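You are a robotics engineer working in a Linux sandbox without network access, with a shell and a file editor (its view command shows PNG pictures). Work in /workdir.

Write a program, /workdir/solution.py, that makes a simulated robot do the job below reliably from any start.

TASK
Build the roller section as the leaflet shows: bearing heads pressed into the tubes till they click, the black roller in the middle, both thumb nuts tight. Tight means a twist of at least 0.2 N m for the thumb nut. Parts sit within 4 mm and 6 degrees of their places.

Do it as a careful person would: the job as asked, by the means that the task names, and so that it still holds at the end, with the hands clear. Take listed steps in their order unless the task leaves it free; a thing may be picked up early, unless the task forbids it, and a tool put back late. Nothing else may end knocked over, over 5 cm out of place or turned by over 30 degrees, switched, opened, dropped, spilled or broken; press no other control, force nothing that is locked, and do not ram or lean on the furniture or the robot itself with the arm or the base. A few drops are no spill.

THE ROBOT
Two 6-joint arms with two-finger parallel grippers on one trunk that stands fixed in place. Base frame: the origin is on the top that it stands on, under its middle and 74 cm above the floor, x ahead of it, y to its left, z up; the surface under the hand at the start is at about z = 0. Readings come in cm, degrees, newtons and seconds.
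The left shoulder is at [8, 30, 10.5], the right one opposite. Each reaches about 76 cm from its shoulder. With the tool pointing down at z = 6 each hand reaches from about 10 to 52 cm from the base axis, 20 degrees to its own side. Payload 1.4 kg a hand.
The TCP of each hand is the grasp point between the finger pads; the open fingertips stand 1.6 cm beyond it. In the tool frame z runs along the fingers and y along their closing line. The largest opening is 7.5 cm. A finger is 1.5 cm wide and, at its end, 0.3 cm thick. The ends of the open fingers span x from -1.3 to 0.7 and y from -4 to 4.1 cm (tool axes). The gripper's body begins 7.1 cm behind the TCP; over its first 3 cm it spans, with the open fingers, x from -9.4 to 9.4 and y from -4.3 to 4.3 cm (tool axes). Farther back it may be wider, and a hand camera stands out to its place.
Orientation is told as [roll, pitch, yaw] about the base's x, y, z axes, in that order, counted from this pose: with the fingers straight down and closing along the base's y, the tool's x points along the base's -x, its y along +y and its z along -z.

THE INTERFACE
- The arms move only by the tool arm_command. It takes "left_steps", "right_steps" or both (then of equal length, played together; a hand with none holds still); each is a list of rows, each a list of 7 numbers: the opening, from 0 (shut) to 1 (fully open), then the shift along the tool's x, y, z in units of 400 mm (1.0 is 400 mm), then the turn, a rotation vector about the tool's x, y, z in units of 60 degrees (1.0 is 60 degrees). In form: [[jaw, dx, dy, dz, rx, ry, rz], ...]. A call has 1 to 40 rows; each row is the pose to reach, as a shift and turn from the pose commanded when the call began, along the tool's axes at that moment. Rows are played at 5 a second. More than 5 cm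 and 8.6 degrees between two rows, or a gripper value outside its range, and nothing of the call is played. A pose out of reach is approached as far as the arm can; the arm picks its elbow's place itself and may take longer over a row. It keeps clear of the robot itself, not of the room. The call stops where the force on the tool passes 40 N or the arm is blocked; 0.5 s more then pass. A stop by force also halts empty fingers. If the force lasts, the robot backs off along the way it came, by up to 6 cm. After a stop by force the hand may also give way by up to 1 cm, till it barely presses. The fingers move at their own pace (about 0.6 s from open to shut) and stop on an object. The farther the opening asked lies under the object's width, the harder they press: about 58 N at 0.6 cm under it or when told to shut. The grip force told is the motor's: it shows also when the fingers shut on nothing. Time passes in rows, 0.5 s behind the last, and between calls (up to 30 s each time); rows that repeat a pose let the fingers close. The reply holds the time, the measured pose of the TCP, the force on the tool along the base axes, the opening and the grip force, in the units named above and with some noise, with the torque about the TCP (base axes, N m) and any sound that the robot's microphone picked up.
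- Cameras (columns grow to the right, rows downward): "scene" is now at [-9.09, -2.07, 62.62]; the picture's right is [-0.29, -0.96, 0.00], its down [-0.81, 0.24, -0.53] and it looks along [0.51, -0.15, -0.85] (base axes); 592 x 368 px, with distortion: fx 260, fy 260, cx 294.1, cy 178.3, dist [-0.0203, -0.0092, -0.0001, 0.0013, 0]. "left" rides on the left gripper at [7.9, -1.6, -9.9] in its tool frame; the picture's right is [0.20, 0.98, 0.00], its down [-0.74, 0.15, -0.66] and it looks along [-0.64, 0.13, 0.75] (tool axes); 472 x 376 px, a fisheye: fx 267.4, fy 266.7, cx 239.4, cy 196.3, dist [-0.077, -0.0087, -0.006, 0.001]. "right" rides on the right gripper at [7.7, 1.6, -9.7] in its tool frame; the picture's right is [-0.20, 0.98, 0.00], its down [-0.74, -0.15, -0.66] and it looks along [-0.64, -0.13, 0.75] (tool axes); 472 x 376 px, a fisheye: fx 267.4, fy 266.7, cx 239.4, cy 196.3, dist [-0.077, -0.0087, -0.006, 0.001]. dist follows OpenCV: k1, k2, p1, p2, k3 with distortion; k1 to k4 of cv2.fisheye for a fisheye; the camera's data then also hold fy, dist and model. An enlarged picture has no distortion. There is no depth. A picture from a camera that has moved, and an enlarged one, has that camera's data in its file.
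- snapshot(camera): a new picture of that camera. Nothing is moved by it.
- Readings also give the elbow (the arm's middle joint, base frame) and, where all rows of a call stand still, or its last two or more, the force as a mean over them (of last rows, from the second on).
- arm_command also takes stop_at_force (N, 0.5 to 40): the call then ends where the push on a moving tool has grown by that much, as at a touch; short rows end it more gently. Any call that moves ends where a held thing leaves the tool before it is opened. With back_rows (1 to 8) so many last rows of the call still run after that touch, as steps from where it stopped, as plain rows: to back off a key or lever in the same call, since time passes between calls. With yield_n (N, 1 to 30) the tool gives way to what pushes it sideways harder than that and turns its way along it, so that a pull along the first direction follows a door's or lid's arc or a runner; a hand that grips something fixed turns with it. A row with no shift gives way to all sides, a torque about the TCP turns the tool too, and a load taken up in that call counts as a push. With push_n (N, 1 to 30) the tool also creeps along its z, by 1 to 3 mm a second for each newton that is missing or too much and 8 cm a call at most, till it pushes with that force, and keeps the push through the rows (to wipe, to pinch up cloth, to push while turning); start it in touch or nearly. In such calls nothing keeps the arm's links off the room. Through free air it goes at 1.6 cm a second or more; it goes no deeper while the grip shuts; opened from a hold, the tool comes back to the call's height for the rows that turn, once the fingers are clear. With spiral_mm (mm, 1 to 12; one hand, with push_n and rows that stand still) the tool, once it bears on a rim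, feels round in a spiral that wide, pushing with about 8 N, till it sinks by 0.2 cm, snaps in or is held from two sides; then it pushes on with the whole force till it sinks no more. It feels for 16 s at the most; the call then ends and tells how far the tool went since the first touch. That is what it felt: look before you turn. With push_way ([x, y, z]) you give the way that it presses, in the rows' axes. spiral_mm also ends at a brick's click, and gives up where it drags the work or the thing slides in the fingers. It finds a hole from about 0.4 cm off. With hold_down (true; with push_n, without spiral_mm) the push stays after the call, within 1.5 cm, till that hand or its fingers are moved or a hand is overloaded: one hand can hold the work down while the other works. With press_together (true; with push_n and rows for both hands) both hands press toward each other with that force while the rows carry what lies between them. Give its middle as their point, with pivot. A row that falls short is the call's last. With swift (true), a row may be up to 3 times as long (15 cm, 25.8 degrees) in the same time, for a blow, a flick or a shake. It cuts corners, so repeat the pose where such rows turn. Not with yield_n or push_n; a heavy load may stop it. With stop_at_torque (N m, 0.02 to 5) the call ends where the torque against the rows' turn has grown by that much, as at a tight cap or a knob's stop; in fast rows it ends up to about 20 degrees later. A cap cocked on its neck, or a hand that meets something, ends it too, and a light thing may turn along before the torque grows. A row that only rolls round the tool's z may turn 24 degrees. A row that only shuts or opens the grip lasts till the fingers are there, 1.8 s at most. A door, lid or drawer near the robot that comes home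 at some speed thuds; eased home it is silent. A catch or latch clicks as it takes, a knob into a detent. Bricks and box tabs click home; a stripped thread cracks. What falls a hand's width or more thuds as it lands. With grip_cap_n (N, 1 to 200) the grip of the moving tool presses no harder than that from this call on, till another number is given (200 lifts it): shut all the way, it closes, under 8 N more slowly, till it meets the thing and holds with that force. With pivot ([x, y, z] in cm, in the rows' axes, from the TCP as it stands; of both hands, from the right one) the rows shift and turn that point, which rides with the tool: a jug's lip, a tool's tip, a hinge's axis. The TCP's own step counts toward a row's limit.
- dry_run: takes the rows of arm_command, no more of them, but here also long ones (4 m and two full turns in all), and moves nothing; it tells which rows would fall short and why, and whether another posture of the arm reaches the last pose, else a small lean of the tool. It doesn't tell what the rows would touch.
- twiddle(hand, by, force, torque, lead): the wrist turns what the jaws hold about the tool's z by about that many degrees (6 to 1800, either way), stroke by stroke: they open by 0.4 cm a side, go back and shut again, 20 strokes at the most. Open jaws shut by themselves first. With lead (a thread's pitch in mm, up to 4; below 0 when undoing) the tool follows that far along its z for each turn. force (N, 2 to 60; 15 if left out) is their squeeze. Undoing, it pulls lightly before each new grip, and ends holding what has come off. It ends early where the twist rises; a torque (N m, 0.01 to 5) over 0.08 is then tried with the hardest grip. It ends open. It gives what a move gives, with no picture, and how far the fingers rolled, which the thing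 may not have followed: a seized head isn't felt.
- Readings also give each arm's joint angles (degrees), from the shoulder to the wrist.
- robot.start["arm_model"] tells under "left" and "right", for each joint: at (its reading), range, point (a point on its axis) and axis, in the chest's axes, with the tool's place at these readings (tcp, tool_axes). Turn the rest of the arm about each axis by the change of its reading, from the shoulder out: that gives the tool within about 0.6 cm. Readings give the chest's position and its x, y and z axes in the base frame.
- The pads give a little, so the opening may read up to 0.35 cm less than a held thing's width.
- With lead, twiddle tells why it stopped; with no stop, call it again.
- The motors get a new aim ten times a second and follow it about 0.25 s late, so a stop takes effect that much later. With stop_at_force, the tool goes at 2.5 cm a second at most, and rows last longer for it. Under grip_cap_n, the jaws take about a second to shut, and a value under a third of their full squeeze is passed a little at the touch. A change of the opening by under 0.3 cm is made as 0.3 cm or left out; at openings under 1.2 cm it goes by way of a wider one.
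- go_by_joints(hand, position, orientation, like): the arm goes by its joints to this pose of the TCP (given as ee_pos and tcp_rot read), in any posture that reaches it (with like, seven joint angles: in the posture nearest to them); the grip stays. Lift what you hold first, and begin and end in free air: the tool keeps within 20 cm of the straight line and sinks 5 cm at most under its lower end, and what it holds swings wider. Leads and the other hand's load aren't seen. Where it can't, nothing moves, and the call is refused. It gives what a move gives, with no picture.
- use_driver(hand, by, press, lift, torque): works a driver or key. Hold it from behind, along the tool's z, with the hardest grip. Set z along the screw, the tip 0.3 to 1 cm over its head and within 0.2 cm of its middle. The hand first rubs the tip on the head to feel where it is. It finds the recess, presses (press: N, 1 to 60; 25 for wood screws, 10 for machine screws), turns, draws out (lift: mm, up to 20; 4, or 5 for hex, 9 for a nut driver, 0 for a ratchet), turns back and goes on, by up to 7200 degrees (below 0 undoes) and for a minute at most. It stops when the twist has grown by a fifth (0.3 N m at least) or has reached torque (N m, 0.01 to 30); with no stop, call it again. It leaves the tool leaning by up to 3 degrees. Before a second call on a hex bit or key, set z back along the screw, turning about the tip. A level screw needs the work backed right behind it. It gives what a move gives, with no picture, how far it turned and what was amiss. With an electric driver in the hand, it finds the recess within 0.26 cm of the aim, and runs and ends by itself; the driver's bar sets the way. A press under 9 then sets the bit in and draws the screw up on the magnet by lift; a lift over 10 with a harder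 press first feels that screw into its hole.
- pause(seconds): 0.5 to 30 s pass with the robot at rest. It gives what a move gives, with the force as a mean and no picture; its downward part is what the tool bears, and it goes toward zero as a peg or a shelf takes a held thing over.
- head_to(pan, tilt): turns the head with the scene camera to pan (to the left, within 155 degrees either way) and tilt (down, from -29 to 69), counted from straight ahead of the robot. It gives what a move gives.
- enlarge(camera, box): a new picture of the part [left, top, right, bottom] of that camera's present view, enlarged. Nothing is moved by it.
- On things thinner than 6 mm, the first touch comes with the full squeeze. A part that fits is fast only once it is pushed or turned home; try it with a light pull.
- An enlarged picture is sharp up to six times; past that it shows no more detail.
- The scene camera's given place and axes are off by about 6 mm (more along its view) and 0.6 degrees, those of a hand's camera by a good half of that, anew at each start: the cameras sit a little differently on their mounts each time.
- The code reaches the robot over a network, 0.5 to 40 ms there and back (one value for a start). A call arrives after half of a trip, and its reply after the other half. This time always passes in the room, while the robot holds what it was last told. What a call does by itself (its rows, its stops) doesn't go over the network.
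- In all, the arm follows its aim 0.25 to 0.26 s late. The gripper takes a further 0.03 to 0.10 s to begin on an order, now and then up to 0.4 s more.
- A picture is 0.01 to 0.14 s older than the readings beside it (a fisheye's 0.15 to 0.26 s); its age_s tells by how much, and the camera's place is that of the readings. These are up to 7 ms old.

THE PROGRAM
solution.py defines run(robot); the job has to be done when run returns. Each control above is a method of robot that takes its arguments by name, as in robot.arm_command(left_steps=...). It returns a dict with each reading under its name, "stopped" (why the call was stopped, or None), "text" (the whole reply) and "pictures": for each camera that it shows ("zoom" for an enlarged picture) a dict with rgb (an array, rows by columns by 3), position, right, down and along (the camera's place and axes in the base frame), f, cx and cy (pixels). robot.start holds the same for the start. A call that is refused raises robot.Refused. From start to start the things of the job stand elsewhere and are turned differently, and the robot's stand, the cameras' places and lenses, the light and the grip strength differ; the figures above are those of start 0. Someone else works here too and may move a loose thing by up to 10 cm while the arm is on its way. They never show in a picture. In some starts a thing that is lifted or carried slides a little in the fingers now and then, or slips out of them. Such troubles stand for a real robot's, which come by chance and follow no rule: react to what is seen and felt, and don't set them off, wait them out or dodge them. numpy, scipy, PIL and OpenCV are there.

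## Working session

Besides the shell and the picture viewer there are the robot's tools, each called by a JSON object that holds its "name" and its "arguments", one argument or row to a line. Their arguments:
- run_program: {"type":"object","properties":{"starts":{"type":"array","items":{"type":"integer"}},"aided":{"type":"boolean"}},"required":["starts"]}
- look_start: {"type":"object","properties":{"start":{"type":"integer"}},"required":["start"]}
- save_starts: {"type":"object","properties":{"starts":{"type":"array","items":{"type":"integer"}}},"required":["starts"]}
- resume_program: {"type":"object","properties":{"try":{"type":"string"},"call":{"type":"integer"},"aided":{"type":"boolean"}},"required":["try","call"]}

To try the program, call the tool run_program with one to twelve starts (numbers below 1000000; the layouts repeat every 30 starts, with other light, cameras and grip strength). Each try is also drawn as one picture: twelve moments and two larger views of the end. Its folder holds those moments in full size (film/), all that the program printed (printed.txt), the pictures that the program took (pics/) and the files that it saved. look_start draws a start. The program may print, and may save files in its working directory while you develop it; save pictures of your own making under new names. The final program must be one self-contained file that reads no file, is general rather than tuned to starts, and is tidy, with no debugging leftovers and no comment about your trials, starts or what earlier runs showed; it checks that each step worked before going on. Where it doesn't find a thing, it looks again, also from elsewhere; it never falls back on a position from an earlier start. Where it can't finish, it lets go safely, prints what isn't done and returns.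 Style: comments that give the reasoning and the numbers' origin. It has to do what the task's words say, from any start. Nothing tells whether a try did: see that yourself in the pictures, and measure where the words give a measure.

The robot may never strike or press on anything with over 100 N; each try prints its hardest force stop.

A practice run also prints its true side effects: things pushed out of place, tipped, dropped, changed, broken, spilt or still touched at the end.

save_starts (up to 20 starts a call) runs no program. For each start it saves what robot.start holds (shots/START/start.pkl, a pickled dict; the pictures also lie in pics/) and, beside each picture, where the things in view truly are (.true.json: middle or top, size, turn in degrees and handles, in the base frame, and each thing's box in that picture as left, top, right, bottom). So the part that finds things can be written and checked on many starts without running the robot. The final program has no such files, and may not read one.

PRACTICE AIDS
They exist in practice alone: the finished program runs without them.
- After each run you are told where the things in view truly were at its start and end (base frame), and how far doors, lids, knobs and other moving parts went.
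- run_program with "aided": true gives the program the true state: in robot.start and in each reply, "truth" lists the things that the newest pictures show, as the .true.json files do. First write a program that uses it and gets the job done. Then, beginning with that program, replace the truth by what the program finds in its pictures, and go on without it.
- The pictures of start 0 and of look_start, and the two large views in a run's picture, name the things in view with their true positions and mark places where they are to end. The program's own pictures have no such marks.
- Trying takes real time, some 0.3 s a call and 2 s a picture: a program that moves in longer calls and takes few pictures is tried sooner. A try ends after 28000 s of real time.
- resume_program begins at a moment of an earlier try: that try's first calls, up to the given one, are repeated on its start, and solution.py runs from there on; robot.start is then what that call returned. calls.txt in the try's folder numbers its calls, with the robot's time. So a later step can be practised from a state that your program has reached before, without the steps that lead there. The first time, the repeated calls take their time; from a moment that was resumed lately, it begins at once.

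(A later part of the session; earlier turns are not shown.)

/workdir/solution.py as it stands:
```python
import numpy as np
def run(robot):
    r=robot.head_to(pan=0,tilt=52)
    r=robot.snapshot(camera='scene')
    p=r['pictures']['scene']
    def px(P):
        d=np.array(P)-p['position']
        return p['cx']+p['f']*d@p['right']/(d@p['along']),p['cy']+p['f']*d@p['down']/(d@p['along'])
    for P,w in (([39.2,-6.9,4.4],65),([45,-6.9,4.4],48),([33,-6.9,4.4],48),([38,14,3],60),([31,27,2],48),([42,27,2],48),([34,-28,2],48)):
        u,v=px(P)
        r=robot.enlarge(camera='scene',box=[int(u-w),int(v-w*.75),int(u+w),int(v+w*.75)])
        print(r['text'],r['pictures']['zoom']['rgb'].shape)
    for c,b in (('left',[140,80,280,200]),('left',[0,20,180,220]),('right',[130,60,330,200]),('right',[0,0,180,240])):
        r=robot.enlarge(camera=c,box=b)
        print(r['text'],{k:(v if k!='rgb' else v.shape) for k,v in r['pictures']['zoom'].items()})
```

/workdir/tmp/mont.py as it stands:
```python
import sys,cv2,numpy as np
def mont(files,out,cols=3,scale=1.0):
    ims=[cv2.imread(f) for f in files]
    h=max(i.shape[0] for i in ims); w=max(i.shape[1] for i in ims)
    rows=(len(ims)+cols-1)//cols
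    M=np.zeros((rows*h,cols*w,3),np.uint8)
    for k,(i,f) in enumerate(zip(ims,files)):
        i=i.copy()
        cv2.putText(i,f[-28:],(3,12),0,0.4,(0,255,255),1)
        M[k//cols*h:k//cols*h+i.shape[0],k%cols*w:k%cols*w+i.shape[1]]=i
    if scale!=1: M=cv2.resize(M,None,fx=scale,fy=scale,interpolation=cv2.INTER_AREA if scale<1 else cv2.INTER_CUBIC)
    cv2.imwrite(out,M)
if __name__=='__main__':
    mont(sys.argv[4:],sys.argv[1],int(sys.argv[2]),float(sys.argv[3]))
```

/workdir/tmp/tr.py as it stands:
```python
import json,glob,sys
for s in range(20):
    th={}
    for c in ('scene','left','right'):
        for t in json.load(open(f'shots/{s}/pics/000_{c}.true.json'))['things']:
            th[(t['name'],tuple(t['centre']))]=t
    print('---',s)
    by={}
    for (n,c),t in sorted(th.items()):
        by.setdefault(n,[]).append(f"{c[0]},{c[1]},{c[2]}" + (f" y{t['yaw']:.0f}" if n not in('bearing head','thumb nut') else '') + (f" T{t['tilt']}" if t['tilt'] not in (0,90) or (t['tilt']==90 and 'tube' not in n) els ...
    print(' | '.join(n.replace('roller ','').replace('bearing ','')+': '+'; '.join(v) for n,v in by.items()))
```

```bash
cd /workdir; sed -i "s/t\['yaw'\]/t.get('yaw',0)/; s/t\['tilt'\]/t.get('tilt',0)/g" tmp/tr.py; python3 tmp/tr.py; python3 tmp/mont.py tmp/m.png 3 1 runs/004_start0/pics/*zoom.png
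```

```text
--- 0
board: 37.5,-35.5,0.6 y-90 | head: 30.0,-33.5,3.1; 30.0,-25.7,3.1; 38.0,-33.5,3.1; 39.2,-24.6,3.1; 48.0,-22.8,3.1; 48.1,-34.1,3.1 | frame: 39.2,-6.9,4.4 y-92 | rubber tube: 29.9,14.0,3.7 y2 | side guide: 29.4,-40.9,2.4 y98; 37.9,-50.7,2.1 y113 T10 | steel tube: 37.9,14.3,3.7 y2; 45.9,14.6,3.7 y2 | thumb nut: 28.9,34.0,1.2 T57; 30.1,24.5,2.1 | tube board: 37.3,19.8,1.8 y-88
--- 1
board: 32.5,-40.5,0.6 y-90 | head: 20.5,-30.0,3.1; 21.9,-38.2,3.1; 33.0,-38.5,3.1; 34.2,-28.9,3.1; 41.0,-38.5,3.1; 41.0,-30.7,3.1 | orange wiper: 30.2,40.7,1.9 y0 | frame: 31.8,-12.8,4.4 y-102 | rubber tube: 26.2,8.2,3.7 y2 | side guide: 27.0,-53.8,2.4 y113; 33.0,-45.7,2.4 y-90 | steel tube: 34.2,8.5,3.7 y2; 42.2,8.7,3.7 y2 | thumb nut: 28.4,18.0,2.1; 37.4,27.5,2.1
--- 2
board: 37.5,-35.5,0.6 y-90 | head: 29.6,-38.9,3.1; 30.0,-25.7,3.1; 38.0,-33.5,3.1; 38.0,-25.7,3.1; 45.5,-30.4,3.1; 48.4,-22.9,3.1 | frame: 38.6,-9.0,4.4 y-90 | rubber tube: 29.7,15.0,3.7 y-2 | side guide: 23.3,-36.8,1.2 y0; 48.5,-40.6,2.4 y-90 | steel tube: 37.7,14.7,3.7 y-2; 45.7,14.3,3.7 y-2 | thumb nut: 33.1,25.3,2.1; 40.6,37.9,0.9 T180 | tube board: 37.6,20.2,1.8 y-92
--- 3
board: 31.7,-31.1,0.6 y-93 | head: 20.0,-21.4,3.1; 24.3,-28.7,3.1; 29.3,-21.5,3.1; 32.3,-29.1,3.1; 40.3,-29.5,3.1; 40.7,-21.7,3.1 | frame: 34.3,-4.5,4.4 y-86 | rubber tube: 26.0,19.7,3.7 y0 | side guide: 31.9,-36.3,2.4 y-93; 37.6,-42.6,2.4 y100 | steel tube: 34.0,19.8,3.7 y0; 42.0,19.8,3.7 y0 | thumb nut: 28.0,31.1,2.1; 33.8,34.0,2.1 | tube board: 33.6,25.3,1.8 y-90
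--- 4
board: 36.4,-36.0,0.6 y-97 | head: 25.3,-32.0,3.1; 30.0,-25.4,3.1; 35.0,-34.8,3.1; 38.0,-26.3,3.1; 45.0,-35.0,3.1; 49.3,-28.4,3.1 | frame: 37.9,-7.1,4.4 y-82 | rubber tube: 29.6,16.1,3.7 y1 | side guide: 29.0,-45.5,2.4 y94; 36.3,-41.2,2.4 y-97 | steel tube: 37.6,16.3,3.7 y1; 45.6,16.4,3.7 y1 | thumb nut: 25.8,32.4,2.1; 30.1,26.6,2.1 | tube board: 37.2,21.7,1.8 y-89
--- 5
board: 37.3,-36.0,0.6 y-89 | head: 25.8,-23.0,3.1; 29.8,-34.1,3.1; 35.0,-25.5,3.1; 37.8,-34.0,3.1; 44.5,-35.1,3.1; 48.7,-23.9,3.1 | frame: 38.2,-6.0,4.4 y-84 | rubber tube: 29.8,14.1,3.7 y2 | side guide: 37.8,-41.2,2.4 y-89; 37.9,-46.7,2.4 y-89 | steel tube: 37.8,14.4,3.7 y2; 45.8,14.6,3.7 y2 | thumb nut: 29.4,34.2,1.1 T19; 30.2,24.7,2.1 | tube board: 37.3,19.9,1.8 y-88
--- 6
board: 32.5,-35.5,0.6 y-90 | head: 19.8,-23.2,3.1; 25.0,-33.5,3.1; 33.0,-33.5,3.1; 33.0,-25.7,3.1; 40.1,-35.2,3.1; 44.0,-26.9,3.1 | frame: 28.5,-6.9,4.4 y-81 | rubber tube: 24.8,14.0,3.7 y0 | side guide: 33.0,-40.7,2.4 y-90; 35.4,-52.1,1.2 y-90 | steel tube: 32.8,14.0,3.7 y0; 40.8,14.0,3.7 y0 | thumb nut: 27.9,32.7,2.1; 28.4,26.5,2.1 | tube board: 32.5,19.5,1.8 y-90
--- 7
board: 37.1,-36.5,0.6 y-87 | head: 29.2,-27.0,3.1; 29.5,-34.8,3.1; 37.1,-36.3,3.1; 37.2,-26.6,3.1; 45.1,-26.3,3.1; 47.8,-34.4,3.1 | frame: 35.5,-7.8,4.4 y110 | rubber tube: 29.8,14.0,3.7 y0 | side guide: 37.8,-41.6,2.4 y-87; 38.1,-47.1,2.4 y-87 | steel tube: 37.8,14.0,3.7 y0; 45.8,14.0,3.7 y0 | thumb nut: 31.2,25.4,2.1; 41.0,32.0,2.1 | tube board: 37.5,19.5,1.8 y-90
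--- 8
board: 32.5,-40.5,0.6 y-90 | head: 23.5,-29.2,3.1; 25.0,-38.5,3.1; 33.0,-38.5,3.1; 33.2,-25.8,2.7 T35; 41.0,-38.5,3.1; 41.0,-30.7,3.1 | orange wiper: 30.2,40.7,1.9 y0 | frame: 31.5,-13.0,4.4 y-90 | rubber tube: 25.9,9.1,3.7 y-1 | side guide: 33.0,-45.7,2.4 y-90; 35.0,-55.4,2.2 y117 T10 | steel tube: 33.9,8.9,3.7 y-1; 41.9,8.8,3.7 y-1 | thumb nut: 22.0,24.4,2.1; 35.6,21.6,2.1
--- 9
board: 32.5,-25.5,0.6 y-90 | head: 19.7,-22.5,3.1; 21.5,-14.6,3.1; 26.9,-24.7,3.1; 33.0,-15.7,3.1; 41.0,-23.5,3.1; 41.0,-15.7,3.1 | frame: 33.5,-0.8,4.4 y-90 | rubber tube: 26.3,24.2,3.7 y1 | side guide: 33.0,-36.2,2.4 y-90; 42.5,-31.3,2.4 y-90 | steel tube: 34.3,24.3,3.7 y1; 42.3,24.5,3.7 y1 | thumb nut: 23.5,41.3,2.1; 34.2,35.6,2.1 | tube board: 33.9,29.8,1.8 y-89
--- 10
board: 32.5,-30.5,0.6 y-90 | head: 21.5,-29.7,3.1; 25.0,-20.7,3.1; 33.0,-28.5,3.1; 33.0,-20.7,3.1; 41.0,-20.7,3.1; 42.2,-29.4,3.1 | frame: 35.0,-3.8,4.4 y-82 | rubber tube: 26.2,20.6,3.7 y-1 | side guide: 27.3,-46.9,1.2 y-91; 33.0,-35.7,2.4 y-90 | steel tube: 34.2,20.5,3.7 y-1; 42.2,20.4,3.7 y-1 | thumb nut: 21.3,37.5,2.1; 32.6,30.6,2.1 | tube board: 33.9,26.0,1.8 y-91
--- 11
board: 36.0,-35.0,0.6 y-100 | head: 29.0,-31.8,3.1; 30.4,-24.1,3.1; 36.9,-33.2,3.1; 38.2,-25.5,3.1; 44.7,-34.6,3.1; 47.8,-24.4,3.1 | frame: 34.4,-5.6,4.4 y-88 | rubber tube: 30.2,15.2,3.7 y3 | side guide: 35.6,-40.3,2.4 y-100; 42.4,-48.7,2.4 y-121 | steel tube: 38.2,15.6,3.7 y3; 46.2,16.0,3.7 y3 | thumb nut: 30.4,25.7,2.1; 36.3,32.6,2.1 | tube board: 37.6,21.1,1.8 y-87
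--- 12
board: 36.6,-24.7,0.6 y-89 | head: 29.0,-15.1,3.1; 29.1,-22.9,3.1; 37.0,-14.9,3.1; 37.4,-24.0,3.1; 45.0,-14.8,3.1; 45.8,-23.1,3.1 | frame: 39.7,1.3,4.4 y-88 | rubber tube: 29.8,24.6,3.7 y1 | side guide: 32.2,-37.1,2.4 y100; 37.2,-29.9,2.4 y-89 | steel tube: 37.8,24.7,3.7 y1; 45.8,24.8,3.7 y1 | thumb nut: 35.7,39.9,2.1; 48.3,34.1,2.1 | tube board: 37.4,30.2,1.8 y-89
--- 13
board: 31.2,-35.8,0.6 y-87 | head: 22.0,-25.2,3.1; 23.6,-34.3,3.1; 31.1,-26.0,3.1; 31.6,-33.8,3.1; 39.1,-25.6,3.1; 39.6,-33.3,3.1 | frame: 37.2,-6.7,4.4 y-1 | rubber tube: 24.5,15.6,3.7 y1 | side guide: 32.0,-41.0,2.4 y-87; 39.5,-47.4,2.4 y95 | steel tube: 32.5,15.8,3.7 y1; 40.5,16.0,3.7 y1 | thumb nut: 24.9,26.1,2.1; 27.9,31.6,2.1 | tube board: 32.1,21.3,1.8 y-89
--- 14
head: 26.4,-30.0,3.1; 30.0,-38.5,3.1; 38.0,-38.5,3.1; 38.0,-30.7,3.1; 46.0,-38.5,3.1; 48.2,-30.9,3.1 | orange wiper: 35.2,40.7,1.9 y0 | frame: 25.7,-12.8,4.4 y174 | rubber tube: 30.1,9.4,3.7 y3 | side guide: 34.7,-55.8,2.1 y-68 T10; 38.0,-45.7,2.4 y-90 | steel tube: 38.0,9.8,3.7 y3; 46.0,10.2,3.7 y3 | thumb nut: 23.0,22.9,1.3 T64; 36.5,21.0,2.1 | tube board: 37.4,15.3,1.8 y-87
--- 15
head: 30.0,-40.3,3.1; 30.0,-30.7,3.1; 37.8,-38.7,3.1; 40.4,-31.6,3.1; 46.5,-41.2,3.1; 49.3,-30.0,3.1 | orange wiper: 35.2,40.7,1.9 y0 | frame: 28.0,-13.2,4.4 y103 | rubber tube: 30.6,8.5,3.7 y1 | side guide: 37.6,-51.4,2.4 y-91; 37.7,-45.9,2.4 y-91 | steel tube: 38.6,8.7,3.7 y2; 46.6,8.9,3.7 y2 | thumb nut: 26.5,26.9,2.1; 30.9,19.0,2.1 | tube board: 38.1,14.2,1.8 y-88
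--- 16
board: 37.5,-25.5,0.6 y-90 | head: 24.8,-22.6,3.1; 30.0,-15.7,3.1; 38.0,-15.7,3.1; 38.7,-25.1,3.1; 46.0,-23.5,3.1; 46.0,-15.7,3.1 | frame: 34.0,2.7,4.4 y-99 | rubber tube: 29.8,24.0,3.7 y0 | side guide: 38.0,-30.7,2.4 y-90; 44.4,-37.2,2.4 y75 | steel tube: 37.8,24.0,3.7 y0; 45.8,24.0,3.7 y0 | thumb nut: 33.6,44.7,0.9; 38.5,36.5,2.1 | tube board: 37.5,29.5,1.8 y-90
--- 17
board: 37.0,-20.9,0.6 y-92 | head: 29.6,-18.7,3.1; 29.8,-10.9,3.1; 37.6,-18.9,3.1; 37.8,-11.1,3.1; 45.6,-19.1,3.1; 48.7,-8.2,3.1 | frame: 37.4,8.6,4.4 y-93 | rubber tube: 29.8,29.0,3.7 y0 | side guide: 28.3,-25.6,2.4 y93; 35.2,-36.9,0.9 y179 T90 | steel tube: 37.8,29.0,3.7 y0; 45.8,29.0,3.7 y0 | thumb nut: 22.8,46.4,1.1 T48; 30.5,39.5,2.1 | tube board: 37.5,34.5,1.8 y-90
--- 18
board: 37.5,-25.5,0.6 y-90 | head: 23.3,-14.3,2.7 T33; 30.0,-23.5,3.1; 38.0,-23.5,3.1; 38.0,-15.7,3.1; 46.0,-23.5,3.1; 46.0,-15.7,3.1 | frame: 25.9,1.4,4.4 y91 | rubber tube: 29.8,24.0,3.7 y0 | side guide: 38.0,-36.2,2.4 y-90; 41.1,-31.3,2.4 y-88 | steel tube: 37.8,24.0,3.7 y0; 45.8,24.0,3.7 y0 | thumb nut: 23.4,41.2,1.1 T17; 30.5,34.5,2.1 | tube board: 37.5,29.5,1.8 y-90
--- 19
board: 37.5,-40.5,0.6 y-90 | head: 30.0,-38.5,3.1; 30.0,-30.7,3.1; 38.0,-38.5,3.1; 38.0,-30.7,3.1; 46.0,-38.5,3.1; 46.2,-29.5,3.1 | orange wiper: 35.2,40.7,1.9 y0 | frame: 36.9,-13.4,4.4 y-98 | rubber tube: 29.8,10.1,3.7 y-1 | side guide: 38.0,-51.2,2.4 y-90; 38.0,-45.7,2.4 y-90 | steel tube: 37.8,9.9,3.7 y-1; 45.8,9.7,3.7 y-1 | thumb nut: 23.4,26.7,1.1 T48; 30.7,20.6,2.1
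```

View /workdir/tmp/m.png

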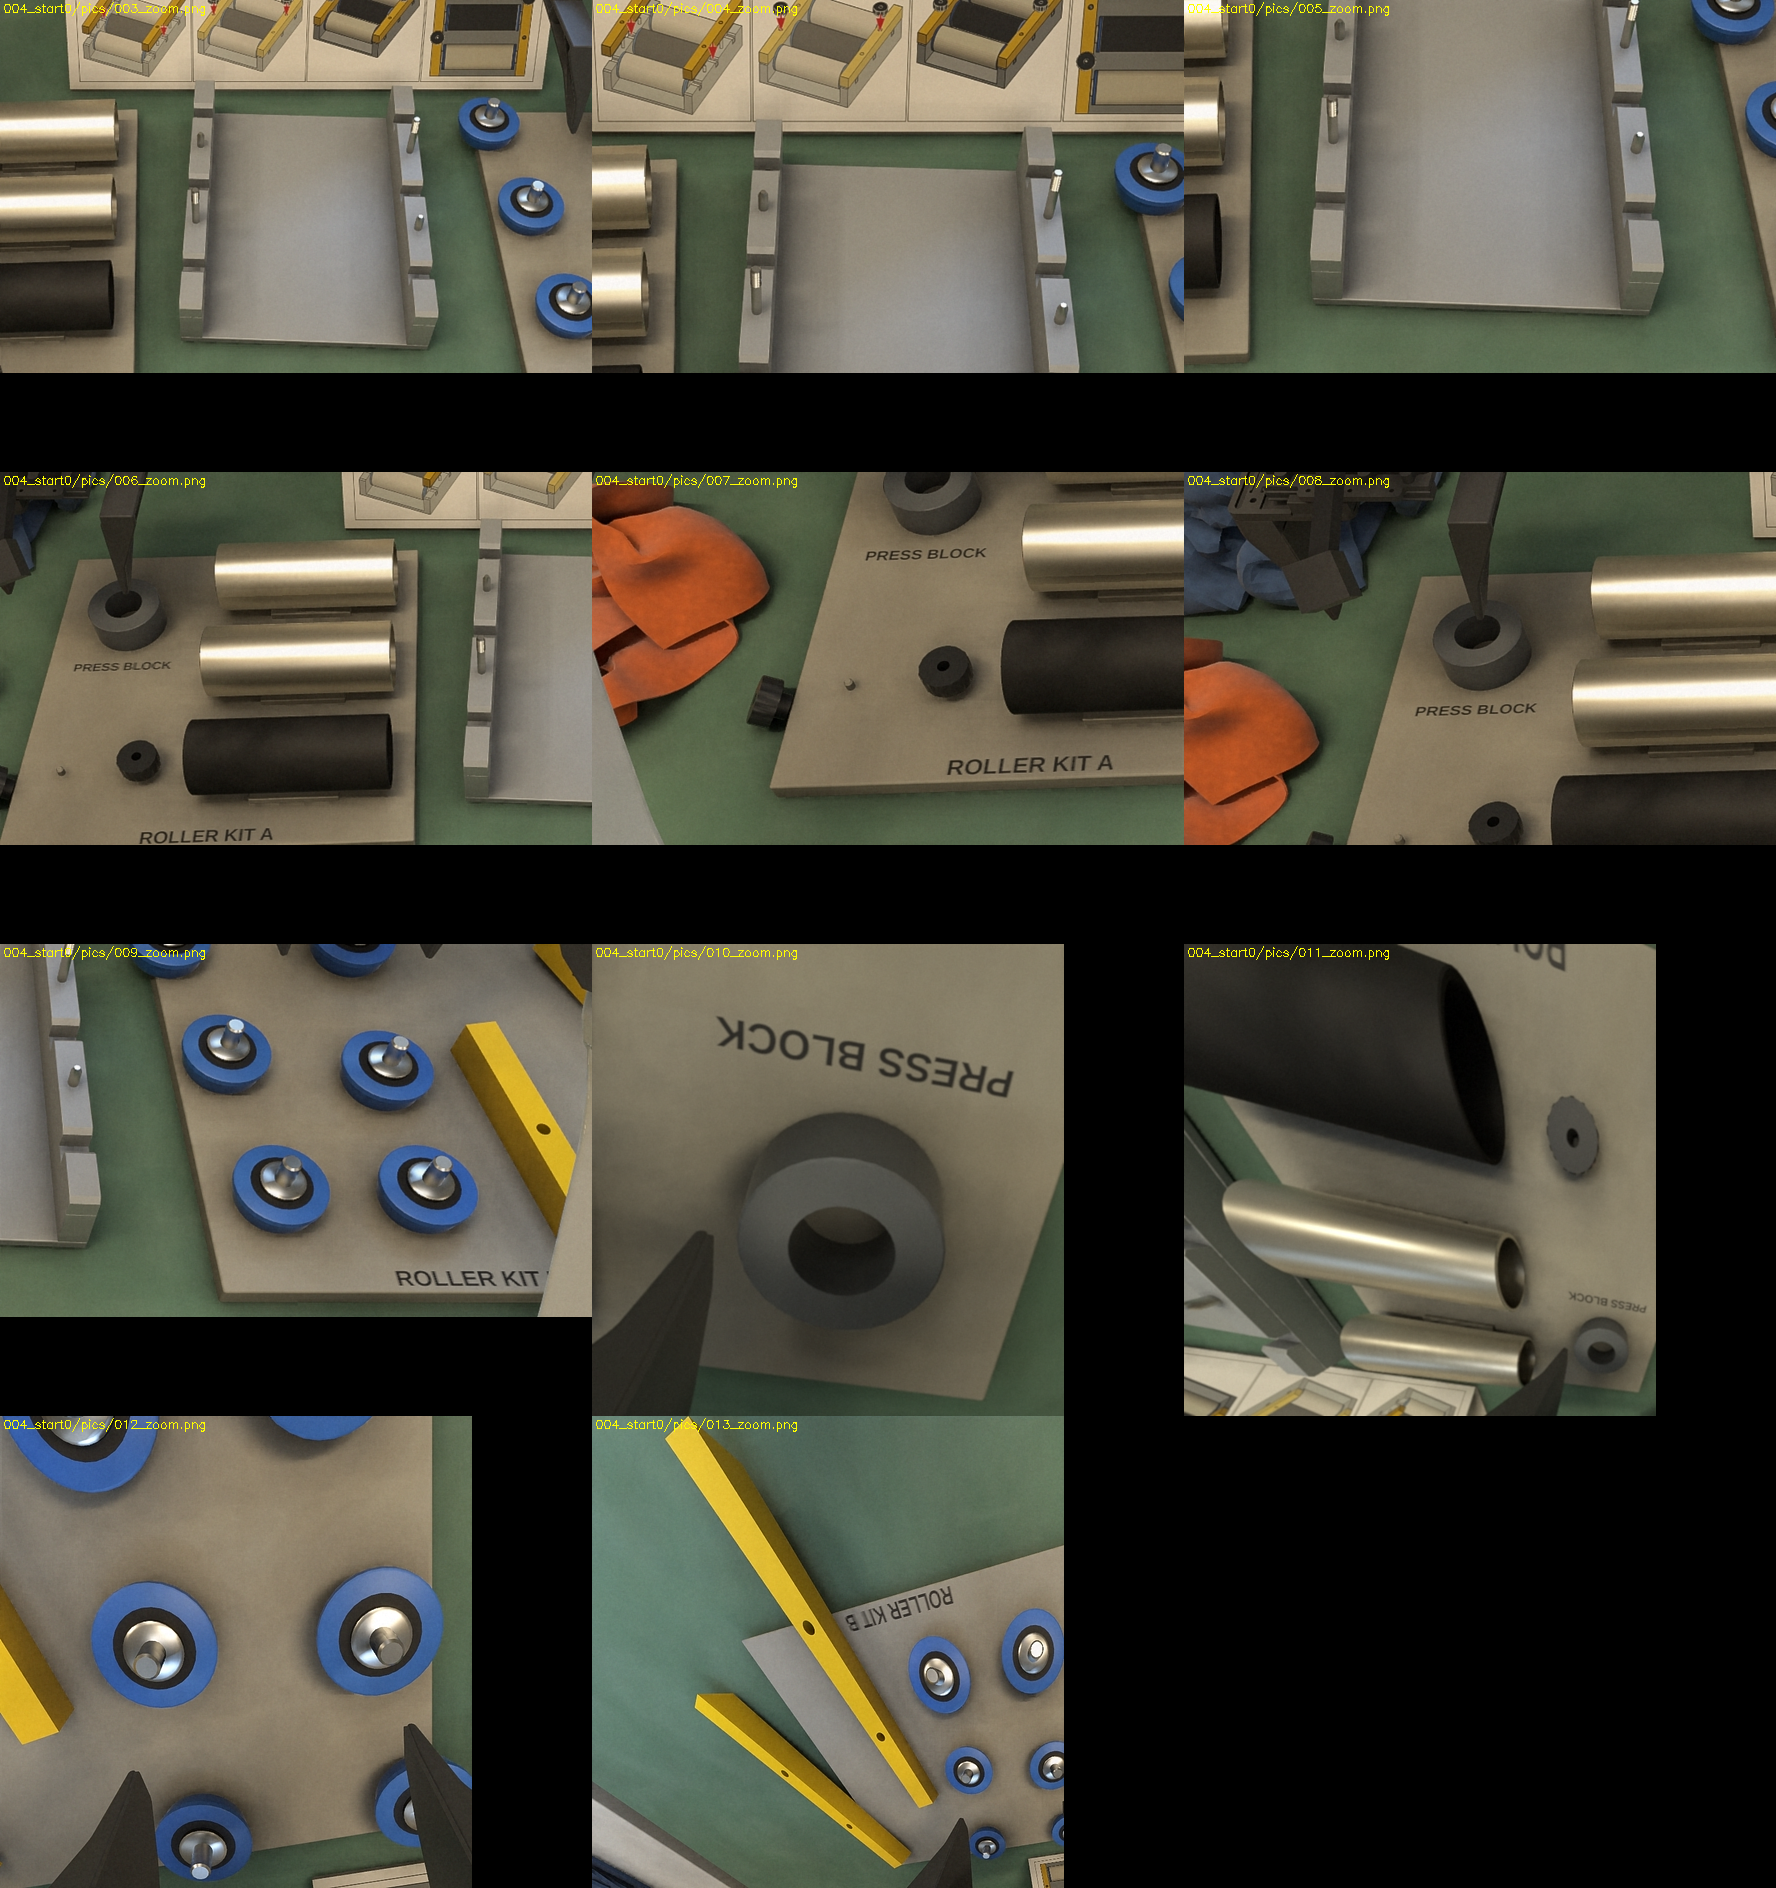

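```bash
cd /workdir; mkdir -p dev; cat > dev/base0.py <<'E'
import numpy as np, time, pickle
from scipy.spatial.transform import Rotation as Rot
R0=np.diag([-1.,1,-1])
def rpy(r,p,y): return Rot.from_euler('xyz',[r,p,y],degrees=True).as_matrix()@R0
def torpy(R): return Rot.from_matrix(R@R0.T).as_euler('xyz',degrees=True)
def rv(R): return Rot.from_matrix(R).as_rotvec(degrees=True)
def rm(v): return Rot.from_rotvec(np.array(v,float),degrees=True).as_matrix()
np.set_printoptions(precision=2,suppress=True,linewidth=200)
class B:
    def __init__(s,robot):
        s.robot=robot; s.r=robot.start; s.jaw={h:min(1,s.r[h+'_grip_width']/7.5) for h in('left','right')}
        s.log=[]
    def pose(s,h): return np.array(s.r[h+'_ee_pos']),rpy(*s.r[h+'_tcp_rot'])
    def call(s,name,**k):
        t=time.time(); r=getattr(s.robot,name)(**k); 
        if 'left_ee_pos' in r: s.r=r
        s.log.append((name,k,r)); s.dt=time.time()-t
        return r
    def show(s,h,tag=''):
        r=s.r
        print(f"{tag} t={r['time_s']} {h} p={r[h+'_ee_pos']} rot={r[h+'_tcp_rot']} F={r[h+'_contact_force']} M={r[h+'_moment']} w={r[h+'_grip_width']} gf={r[h+'_finger_force']} q={r[h+'_joint angles']} st={r['stopped']} real={s.dt:.1f}")
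    def rel(s,h,d=(0,0,0),w=(0,0,0),jaw=None,v=3.0,hold=0,**k):
        p,R=s.pose(h)
        if jaw is not None: s.jaw[h]=jaw
        d=R.T@np.array(d,float); w=R.T@np.array(w,float)
        n=int(max(1,np.ceil(np.linalg.norm(d)/v),np.ceil(np.linalg.norm(w)/7)))
        rows=[[s.jaw[h],*(d*i/n/40),*(w*i/n/60)] for i in list(range(1,n+1))+[n]*hold]
        return s.call('arm_command',**{h+'_steps':[[float(x) for x in r] for r in rows]},**k)
    def go(s,h,p,R=None,**k):
        p0,R0_=s.pose(h)
        return s.rel(h,np.array(p)-p0,rv(R@R0_.T) if R is not None else (0,0,0),**k)
E
cat > dev/e1.py <<'E'
def run(robot):
    b=B(robot)
    print([a for a in dir(robot) if not a.startswith('_')])
    r=b.go('right',[22,-12,12],rpy(0,0,30)); b.show('right'); print(r['text'], r.keys(), r['pictures'].keys())
    r=b.go('right',[22,-12,12],rpy(0,0,30)); b.show('right')
    r=b.go('right',[22,-12,12],rpy(0,0,30)); b.show('right')
    for i in range(6):
        b.rel('right',[0.1,0,0]); b.show('right','x+1mm')
    for i in range(8):
        b.rel('right',[-0.1,0,0]); b.show('right','x-1mm')
    for i in range(6):
        b.rel('right',[0,0.2,0]); b.show('right','y+2mm')
    for i in range(6):
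        b.rel('right',[0,-0.2,0]); b.show('right','y-2mm')
    b.go('right',[18,-14,4],rpy(0,0,30),jaw=0); b.show('right')
    r=b.rel('right',[0,0,-4],stop_at_force=6); b.show('right'); print(r['text'])
    for i in range(8):
        b.rel('right',[0,0,-0.3],hold=2); b.show('right','z-3mm')
    r=b.rel('right',[0,0,8]); b.show('right')
    r=b.call('dry_run',right_steps=[[1,0,0,-0.2,0,0,0],[1,0,0,-0.4,0,0,0],[1,0,0,-0.6,0,0,0]]); print(r)
    r=b.call('pause',seconds=1); print(r['text'])
E
cat dev/base0.py dev/e1.py > solution.py
```

```text
(no output)
```

{"name": "run_program", "arguments": {
  "starts": [0]
}}

```text
start 0: the program ran to its end; ended at 37 s after 42 calls; force stops 0; side effects: none; picture: runs/005_start0/film.png
truly, at the start (base frame, cm): roller frame middle [39.2, -6.9, 4.4], turned -92.0 degrees; steel roller tube middle [45.9, 14.6, 3.7], turned 2.0 degrees; rubber roller tube middle [29.9, 14.0, 3.7], turned 2.0 degrees; steel roller tube middle [37.9, 14.3, 3.7], turned 2.0 degrees; side guide middle [29.4, -40.9, 2.4], turned 98.0 degrees; side guide middle [37.9, -50.7, 2.1], turned 113.0 degrees; bearing head middle [48.0, -22.8, 3.1], turned -136.0 degrees; bearing head middle [48.1, -34.1, 3.1], turned -168.0 degrees; bearing head middle [39.2, -24.6, 3.1], turned -107.0 degrees; bearing head middle [38.0, -33.5, 3.1], turned 90.0 degrees; bearing head middle [30.0, -25.7, 3.1], turned 90.0 degrees; bearing head middle [30.0, -33.5, 3.1], turned 90.0 degrees; thumb nut middle [28.9, 34.0, 1.2], turned -170.0 degrees; thumb nut middle [30.1, 24.5, 2.1], turned 92.0 degrees; bearing board middle [37.5, -35.5, 0.6], turned -90.0 degrees; tube board middle [37.3, 19.8, 1.8], turned -88.0 degrees
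truly, at the end (base frame, cm): roller frame middle [39.2, -6.9, 4.4], turned -92.0 degrees; steel roller tube middle [45.9, 14.6, 3.7], turned 2.0 degrees; rubber roller tube middle [29.9, 14.0, 3.7], turned 2.0 degrees; steel roller tube middle [37.9, 14.3, 3.7], turned 2.0 degrees; side guide middle [29.4, -40.9, 2.4], turned 98.0 degrees; side guide middle [37.9, -50.7, 2.1], turned 113.0 degrees; bearing head middle [48.0, -22.8, 3.1], turned -136.0 degrees; bearing head middle [48.1, -34.1, 3.1], turned -168.0 degrees; bearing head middle [39.2, -24.6, 3.1], turned -107.0 degrees; bearing head middle [38.0, -33.5, 3.1], turned 90.0 degrees; bearing head middle [30.0, -25.7, 3.1], turned 90.0 degrees; bearing head middle [30.0, -33.5, 3.1], turned 90.0 degrees; thumb nut middle [28.9, 34.0, 1.2], turned -170.0 degrees; thumb nut middle [30.1, 24.5, 2.1], turned 92.0 degrees; tube board middle [37.3, 19.8, 1.8], turned -88.0 degrees; orange wiper middle [35.2, 45.7, 1.9], its own corners [[25.3, 43.6, 2.6], [26.5, 51.3, 0.1], [45.1, 55.6, 0.1], [32.3, 41.2, 1.0]], 28% lying open
.4, -2.1, 0.0, 131.7, 49.2, 90.1, 18.5] st=None real=0.6
z-3mm t=29.1 right p=[18.34, -14.07, 1.77] rot=[0.3, -1.2, 29.8] F=[0.0, -0.9, 7.4] M=[0.03, -0.02, -0.01] w=0.0 gf=41.8 q=[48.4, -2.1, 0.0, 131.7, 49.1, 90.1, 18.6] st=None real=0.6
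z-3mm t=30.2 right p=[18.34, -14.08, 1.76] rot=[0.3, -1.2, 29.8] F=[0.3, -0.3, 11.5] M=[0.03, -0.02, -0.05] w=0.0 gf=41.3 q=[48.3, -2.1, 0.0, 131.8, 49.1, 90.1, 18.6] st=None real=0.6
z-3mm t=31.3 right p=[18.35, -14.12, 1.73] rot=[0.3, -1.2, 29.7] F=[0.1, -0.4, 14.1] M=[0.02, -0.07, -0.04] w=0.0 gf=41.7 q=[48.3, -2.1, 0.0, 131.8, 49.0, 90.1, 18.5] st=None real=0.6
z-3mm t=32.4 right p=[18.32, -14.1, 1.71] rot=[0.3, -1.2, 29.8] F=[1.3, 0.2, 16.8] M=[0.01, -0.06, 0.01] w=0.0 gf=40.9 q=[48.4, -2.0, 0.0, 131.8, 48.9, 90.1, 18.6] st=None real=0.8
z-3mm t=33.5 right p=[18.32, -14.1, 1.7] rot=[0.3, -1.2, 29.8] F=[0.9, 0.9, 20.2] M=[0.01, -0.08, 0.0] w=0.0 gf=41.8 q=[48.4, -2.0, 0.0, 131.9, 48.9, 90.1, 18.6] st=None real=0.6
z-3mm t=34.6 right p=[18.32, -14.1, 1.66] rot=[0.3, -1.2, 29.7] F=[1.3, 0.4, 23.4] M=[-0.02, -0.06, -0.02] w=0.0 gf=41.6 q=[48.3, -2.0, 0.0, 131.9, 48.9, 90.1, 18.6] st=None real=0.6
 t=35.8 right p=[18.61, -13.92, 6.75] rot=[0.3, -1.3, 29.9] F=[-0.3, 0.1, -1.5] M=[0.0, -0.02, -0.02] w=0.0 gf=41.6 q=[48.1, -5.5, 0.0, 122.8, 61.3, 90.1, 18.2] st=None real=0.6
{'stopped': None, 'text': 'right hand would fall short: row 2, 3 (row 2: joint 4 at its end (1 is at the shoulder); short by 5.2 cm and 0.0 degrees; no clear posture reaches the last pose from here)', 'right hand would fall short': 'row 2, 3 (row 2: joint 4 at its end (1 is at the shoulder); short by 5.2 cm and 0.0 degrees; no clear posture reaches the last pose from here)', 'pictures': {}}
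time_s: 37.3
left_ee_pos: [39.7, 29.5, 10.62]
left_tcp_rot: [-0.6, 0.8, 0.2]
left_contact_force: [-1.1, 0.1, 0.5]
left_mean force: [-0.08, -0.06, -0.16]
left_moment: [-0.01, 0.0, -0.01]
left_grip_width: 7.49
left_finger_force: 0.0
left_joint angles: [0.5, 25.0, 0.0, 78.3, 77.4, 89.4, 0.7]
left_elbow: [19.2, 29.89, 34.42]
right_ee_pos: [18.24, -14.36, 6.86]
right_tcp_rot: [-0.1, 0.0, 29.9]
right_contact_force: [0.7, -0.6, -1.9]
right_mean force: [0.22, 0.23, -0.68]
right_moment: [0.03, -0.02, 0.01]
right_grip_width: 0.0
right_finger_force: 41.2
right_joint angles: [48.1, -5.5, 0.0, 122.8, 62.8, 90.1, 18.2]
right_elbow: [5.7, -30.41, 36.79]
chest position: [-0.01, 0.01, 10.5]
chest axes: [[1.0, 0.0, 0.0], [0.0, 1.0, 0.0], [0.0, 0.0, 1.0]]
head pan, tilt: [-16.7, 57.8]
```

```bash
cd /workdir; head -70 runs/005_start0/printed.txt | cut -c1-220; ls runs/005_start0/pics | head -20;  ls runs/005_start0/pics | wc -l
```

```text
['Refused', 'start']
 t=2.4 right p=[22.06, -12.0, 11.97] rot=[0.4, 1.1, 31.0] F=[0.5, 1.2, 1.1] M=[-0.01, 0.01, 0.03] w=7.49 gf=0.1 q=[45.3, 3.3, 0.0, 102.6, 75.0, 89.4, 14.3] st=None real=1.5
time_s: 2.4
left_ee_pos: [39.7, 29.49, 10.62]
left_tcp_rot: [-0.6, 0.8, 0.2]
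left_contact_force: [0.3, 1.1, 0.3]
left_moment: [0.02, -0.02, 0.0]
left_grip_width: 7.49
left_finger_force: 0.1
left_joint angles: [0.5, 25.0, 0.0, 78.3, 77.4, 89.4, 0.7]
left_elbow: [19.2, 29.89, 34.42]
right_ee_pos: [22.06, -12.0, 11.97]
right_tcp_rot: [0.4, 1.1, 31.0]
right_contact_force: [0.5, 1.2, 1.1]
right_moment: [-0.01, 0.01, 0.03]
right_grip_width: 7.49
right_finger_force: 0.1
right_joint angles: [45.3, 3.3, 0.0, 102.6, 75.0, 89.4, 14.3]
right_elbow: [8.49, -27.51, 36.9]
right joints allow a turn about the tool's z of: [100.0, -140.0]
chest position: [-0.01, 0.01, 10.5]
chest axes: [[1.0, 0.0, 0.0], [0.0, 1.0, 0.0], [0.0, 0.0, 1.0]]
head pan, tilt: [-16.7, 57.8] dict_keys(['stopped', 'text', 'time_s', 'left_ee_pos', 'left_tcp_rot', 'left_contact_force', 'left_moment', 'left_grip_width', 'left_finger_force', 'left_joint angles', 'left_elbow', 'right_
 t=3.1 right p=[22.07, -12.0, 12.11] rot=[-0.1, -0.2, 29.6] F=[1.4, 1.1, 2.2] M=[0.0, 0.0, 0.04] w=7.49 gf=0.2 q=[45.5, 2.3, 0.0, 103.2, 74.4, 90.2, 15.9] st=None real=0.4
 t=3.8 right p=[21.98, -11.99, 11.85] rot=[-0.2, -0.1, 29.6] F=[1.4, 0.5, 0.7] M=[0.01, 0.01, 0.05] w=7.49 gf=0.0 q=[45.7, 2.2, 0.0, 103.8, 73.9, 90.2, 16.1] st=None real=0.4
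x+1mm t=4.5 right p=[22.01, -11.99, 11.84] rot=[-0.1, -0.2, 29.6] F=[2.2, 1.0, 0.9] M=[-0.02, 0.04, 0.02] w=7.49 gf=0.0 q=[45.6, 2.2, 0.0, 103.8, 73.8, 90.2, 16.1] st=None real=0.4
x+1mm t=5.2 right p=[22.01, -12.0, 11.82] rot=[-0.1, -0.2, 29.5] F=[1.4, 0.3, 0.4] M=[-0.02, 0.02, 0.03] w=7.49 gf=0.1 q=[45.6, 2.2, 0.0, 103.9, 73.8, 90.2, 16.0] st=None real=0.4
x+1mm t=5.9 right p=[22.06, -12.05, 11.81] rot=[-0.1, -0.2, 29.4] F=[1.0, 0.4, -0.1] M=[0.03, 0.05, 0.01] w=7.49 gf=0.1 q=[45.4, 2.2, 0.0, 103.9, 73.7, 90.2, 16.0] st=None real=0.7
x+1mm t=6.6 right p=[22.09, -12.04, 11.78] rot=[-0.1, -0.2, 29.4] F=[0.8, 0.2, 0.3] M=[0.05, 0.04, 0.01] w=7.49 gf=0.0 q=[45.4, 2.2, 0.0, 103.9, 73.7, 90.2, 16.0] st=None real=0.4
x+1mm t=7.3 right p=[22.11, -12.05, 11.77] rot=[-0.1, -0.2, 29.4] F=[0.4, 0.6, -0.4] M=[-0.02, 0.01, -0.03] w=7.49 gf=0.0 q=[45.3, 2.2, 0.0, 103.9, 73.7, 90.2, 15.9] st=None real=0.4
x+1mm t=8.1 right p=[22.13, -12.07, 11.77] rot=[-0.1, -0.2, 29.3] F=[-0.8, -0.5, 0.6] M=[0.02, 0.01, -0.02] w=7.49 gf=0.1 q=[45.3, 2.2, 0.0, 103.9, 73.7, 90.2, 15.9] st=None real=0.4
x-1mm t=8.8 right p=[22.13, -12.06, 11.77] rot=[-0.1, -0.2, 29.3] F=[0.0, 0.3, -0.1] M=[0.03, -0.01, 0.02] w=7.49 gf=0.1 q=[45.3, 2.2, 0.0, 103.9, 73.7, 90.2, 15.9] st=None real=0.4
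x-1mm t=9.5 right p=[22.13, -12.04, 11.78] rot=[-0.1, -0.2, 29.4] F=[0.7, -0.4, 0.0] M=[-0.02, 0.03, 0.0] w=7.49 gf=0.1 q=[45.3, 2.2, 0.0, 103.9, 73.7, 90.2, 15.9] st=None real=0.4
x-1mm t=10.2 right p=[22.11, -12.02, 11.79] rot=[-0.1, -0.3, 29.4] F=[0.4, 1.2, 0.7] M=[0.0, 0.02, 0.0] w=7.49 gf=0.0 q=[45.4, 2.2, 0.0, 103.9, 73.7, 90.2, 16.0] st=None real=0.4
x-1mm t=10.9 right p=[22.07, -12.03, 11.81] rot=[-0.1, -0.3, 29.5] F=[0.1, 0.9, 0.0] M=[0.02, 0.04, -0.01] w=7.49 gf=0.0 q=[45.5, 2.2, 0.0, 103.9, 73.7, 90.2, 16.0] st=None real=0.6
x-1mm t=11.7 right p=[22.04, -12.02, 11.82] rot=[-0.1, -0.2, 29.6] F=[1.2, 0.3, -0.1] M=[0.01, -0.01, -0.01] w=7.49 gf=0.2 q=[45.6, 2.2, 0.0, 103.8, 73.8, 90.2, 16.0] st=None real=0.4
x-1mm t=12.4 right p=[22.0, -11.99, 11.84] rot=[-0.1, -0.2, 29.6] F=[2.1, 1.3, 0.7] M=[-0.04, 0.03, 0.02] w=7.49 gf=0.1 q=[45.6, 2.2, 0.0, 103.8, 73.8, 90.2, 16.0] st=None real=0.4
x-1mm t=13.1 right p=[21.97, -11.98, 11.82] rot=[-0.1, -0.2, 29.6] F=[1.2, 1.0, 1.1] M=[-0.01, -0.02, 0.02] w=7.49 gf=0.1 q=[45.7, 2.2, 0.0, 103.9, 73.7, 90.2, 16.1] st=None real=0.4
x-1mm t=13.8 right p=[21.96, -11.99, 11.82] rot=[-0.1, -0.2, 29.6] F=[1.3, 0.6, 0.1] M=[0.0, 0.02, -0.03] w=7.49 gf=0.0 q=[45.7, 2.2, 0.0, 103.9, 73.8, 90.2, 16.1] st=None real=0.4
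y+2mm t=14.5 right p=[21.84, -11.89, 11.81] rot=[-0.1, -0.2, 29.8] F=[1.3, -0.6, 1.1] M=[0.01, 0.03, 0.02] w=7.49 gf=0.0 q=[46.0, 2.1, 0.0, 104.0, 73.7, 90.2, 16.2] st=None real=0.4
y+2mm t=15.2 right p=[21.69, -11.76, 11.79] rot=[-0.1, -0.2, 29.9] F=[0.5, 0.0, 0.7] M=[-0.02, 0.0, 0.02] w=7.49 gf=0.0 q=[46.4, 2.2, 0.0, 104.0, 73.7, 90.2, 16.5] st=None real=0.4
y+2mm t=15.9 right p=[21.63, -11.64, 11.79] rot=[-0.1, -0.2, 29.9] F=[0.1, -0.2, -0.1] M=[0.0, 0.04, -0.01] w=7.49 gf=0.0 q=[46.7, 2.2, 0.0, 104.0, 73.7, 90.2, 16.8] st=None real=0.6
y+2mm t=16.7 right p=[21.49, -11.55, 11.78] rot=[-0.1, -0.2, 29.8] F=[0.8, -0.2, 0.0] M=[-0.01, 0.02, 0.01] w=7.49 gf=0.1 q=[47.0, 2.2, 0.0, 104.0, 73.7, 90.2, 17.2] st=None real=0.4
y+2mm t=17.4 right p=[21.44, -11.44, 11.77] rot=[-0.1, -0.2, 29.8] F=[0.0, -0.3, 0.8] M=[0.0, 0.0, 0.02] w=7.49 gf=0.1 q=[47.2, 2.2, 0.0, 104.0, 73.7, 90.2, 17.4] st=None real=0.4
y+2mm t=18.1 right p=[21.32, -11.35, 11.79] rot=[-0.1, -0.2, 29.8] F=[-1.1, -2.5, -1.3] M=[0.03, 0.01, 0.02] w=7.49 gf=0.0 q=[47.5, 2.3, 0.0, 103.9, 73.7, 90.2, 17.7] st=None real=0.4
y-2mm t=18.8 right p=[21.34, -11.36, 11.8] rot=[-0.1, -0.2, 29.8] F=[-1.3, -1.3, -0.7] M=[-0.02, 0.0, 0.03] w=7.49 gf=0.0 q=[47.5, 2.2, 0.0, 103.9, 73.7, 90.2, 17.7] st=None real=0.4
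y-2mm t=19.5 right p=[21.41, -11.41, 11.81] rot=[-0.1, -0.2, 29.6] F=[0.3, 0.1, 0.3] M=[0.02, 0.0, -0.01] w=7.49 gf=0.1 q=[47.3, 2.2, 0.0, 103.9, 73.7, 90.2, 17.6] st=None real=0.4
y-2mm t=20.2 right p=[21.43, -11.41, 11.82] rot=[-0.1, -0.3, 29.6] F=[0.3, 0.2, 0.3] M=[0.0, -0.01, 0.06] w=7.49 gf=0.1 q=[47.2, 2.2, 0.0, 103.9, 73.7, 90.2, 17.6] st=None real=0.4
y-2mm t=20.9 right p=[21.45, -11.45, 11.82] rot=[-0.1, -0.3, 29.6] F=[0.6, 0.0, 0.4] M=[0.0, 0.02, -0.04] w=7.49 gf=0.1 q=[47.1, 2.2, 0.0, 103.9, 73.7, 90.2, 17.6] st=None real=0.6
y-2mm t=21.7 right p=[21.57, -11.55, 11.84] rot=[-0.1, -0.3, 29.3] F=[1.5, 1.3, 0.2] M=[-0.03, 0.04, -0.04] w=7.49 gf=0.0 q=[46.9, 2.1, 0.0, 103.9, 73.7, 90.2, 17.6] st=None real=0.4
y-2mm t=22.4 right p=[21.51, -11.69, 11.67] rot=[-0.2, -0.1, 29.2] F=[1.3, 1.5, 1.0] M=[-0.02, 0.04, -0.02] w=7.49 gf=0.0 q=[46.7, 2.1, 0.0, 104.3, 73.6, 90.2, 17.5] st=None real=0.4
 t=23.5 right p=[17.76, -14.78, 4.31] rot=[-0.7, 1.7, 29.9] F=[0.7, 0.5, 0.4] M=[0.02, 0.03, -0.02] w=0.0 gf=41.9 q=[48.3, -3.4, 0.0, 127.2, 58.0, 90.2, 18.4] st=None real=0.6
 t=25.7 right p=[18.33, -14.15, 1.83] rot=[0.2, -1.1, 29.7] F=[0.6, 0.7, 2.8] M=[0.02, -0.02, -0.01] w=0.0 gf=41.4 q=[48.2, -2.2, 0.0, 131.6, 49.4, 90.1, 18.5] st=stopped in row 2 (right hand): the force on the tool chan
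time_s: 25.7
left_ee_pos: [39.7, 29.5, 10.62]
left_tcp_rot: [-0.6, 0.8, 0.2]
left_contact_force: [0.9, -0.6, -0.6]
left_moment: [0.0, 0.0, 0.02]
left_grip_width: 7.49
left_finger_force: 0.1
left_joint angles: [0.5, 25.0, 0.0, 78.3, 77.4, 89.4, 0.7]
left_elbow: [19.2, 29.89, 34.42]
right_ee_pos: [18.33, -14.15, 1.83]
right_tcp_rot: [0.2, -1.1, 29.7]
right_contact_force: [0.6, 0.7, 2.8]
right_moment: [0.02, -0.02, -0.01]
right_grip_width: 0.0
right_finger_force: 41.4
right_joint angles: [48.2, -2.2, 0.0, 131.6, 49.4, 90.1, 18.5]
right_elbow: [6.7, -29.32, 36.89]
000_left.json
000_left.png
000_right.json
000_right.png
000_scene.json
000_scene.png
6
```

View /workdir/runs/005_start0/film.png

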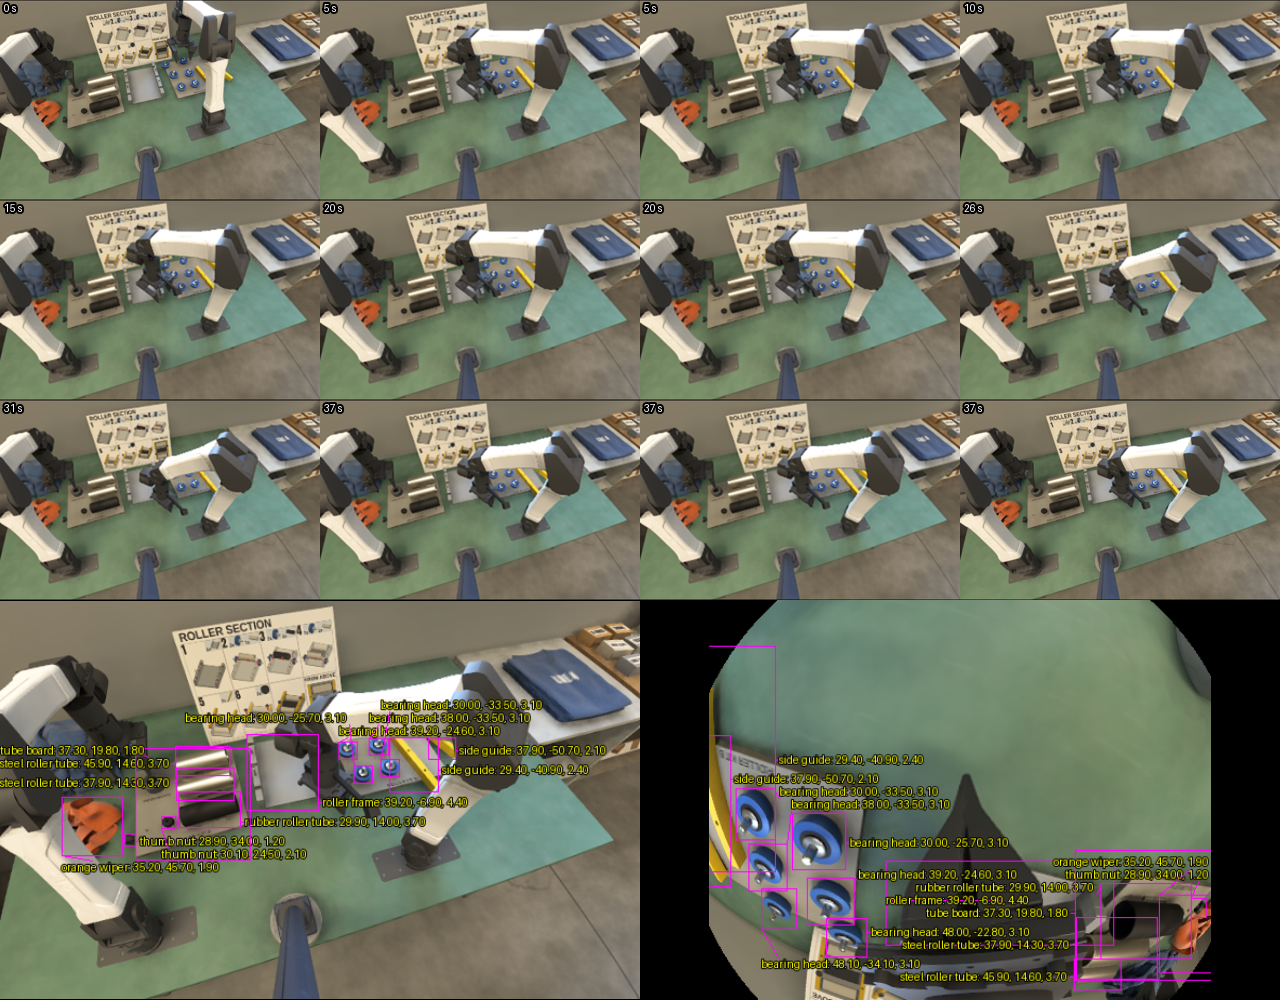

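```bash
cd /workdir; cat > dev/e2.py <<'E'
def run(robot):
    b=B(robot)
    h='right'
    b.go(h,[22,-12,12],rpy(0,0,30),jaw=0); b.show(h)
    for i in range(4):
        b.call('pause',seconds=0.5); b.show(h,'pause')
    b.call('pause',seconds=3); b.show(h,'pause3')
    b.rel(h,[0,-3,-3]); b.show(h)
    b.rel(h,[0,0,0],hold=4); b.show(h,'hold')
    b.rel(h,[0,0,0],hold=10); b.show(h,'hold')
    b.call('pause',seconds=1); b.show(h,'pause')
    # pitch outward 35, press
    for name,R in (('pitch',rpy(0,-35,48)),('roll',rpy(35,0,48))):
        b.go(h,[19,-15,8],R); b.show(h,name)
        b.call('pause',seconds=1); b.show(h,'pause')
        b.rel(h,[0,0,-8],stop_at_force=4); b.show(h,'touch')
        for i in range(6):
            b.rel(h,[0,0,-0.8],hold=2); b.show(h,'z-8mm')
        b.call('pause',seconds=2); b.show(h,'pause')
        b.rel(h,[0,0,10]); b.show(h,'up')
        b.go(h,[19,-15,2.5],R); b.show(h,name)
        r=b.rel(h,[0,0,0],hold=25,push_n=15,push_way=[float(x) for x in R.T@[0,0,-1]]); b.show(h,'push'); print(r['text'][-300:])
        b.call('pause',seconds=1); b.show(h,'pause')
        b.rel(h,[0,0,8]); b.show(h,'up')
    pickle.dump([(n,k,r) for n,k,r in b.log],open('log.pkl','wb'))
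E
cat dev/base0.py dev/e2.py > solution.py
```

```text
(no output)
```

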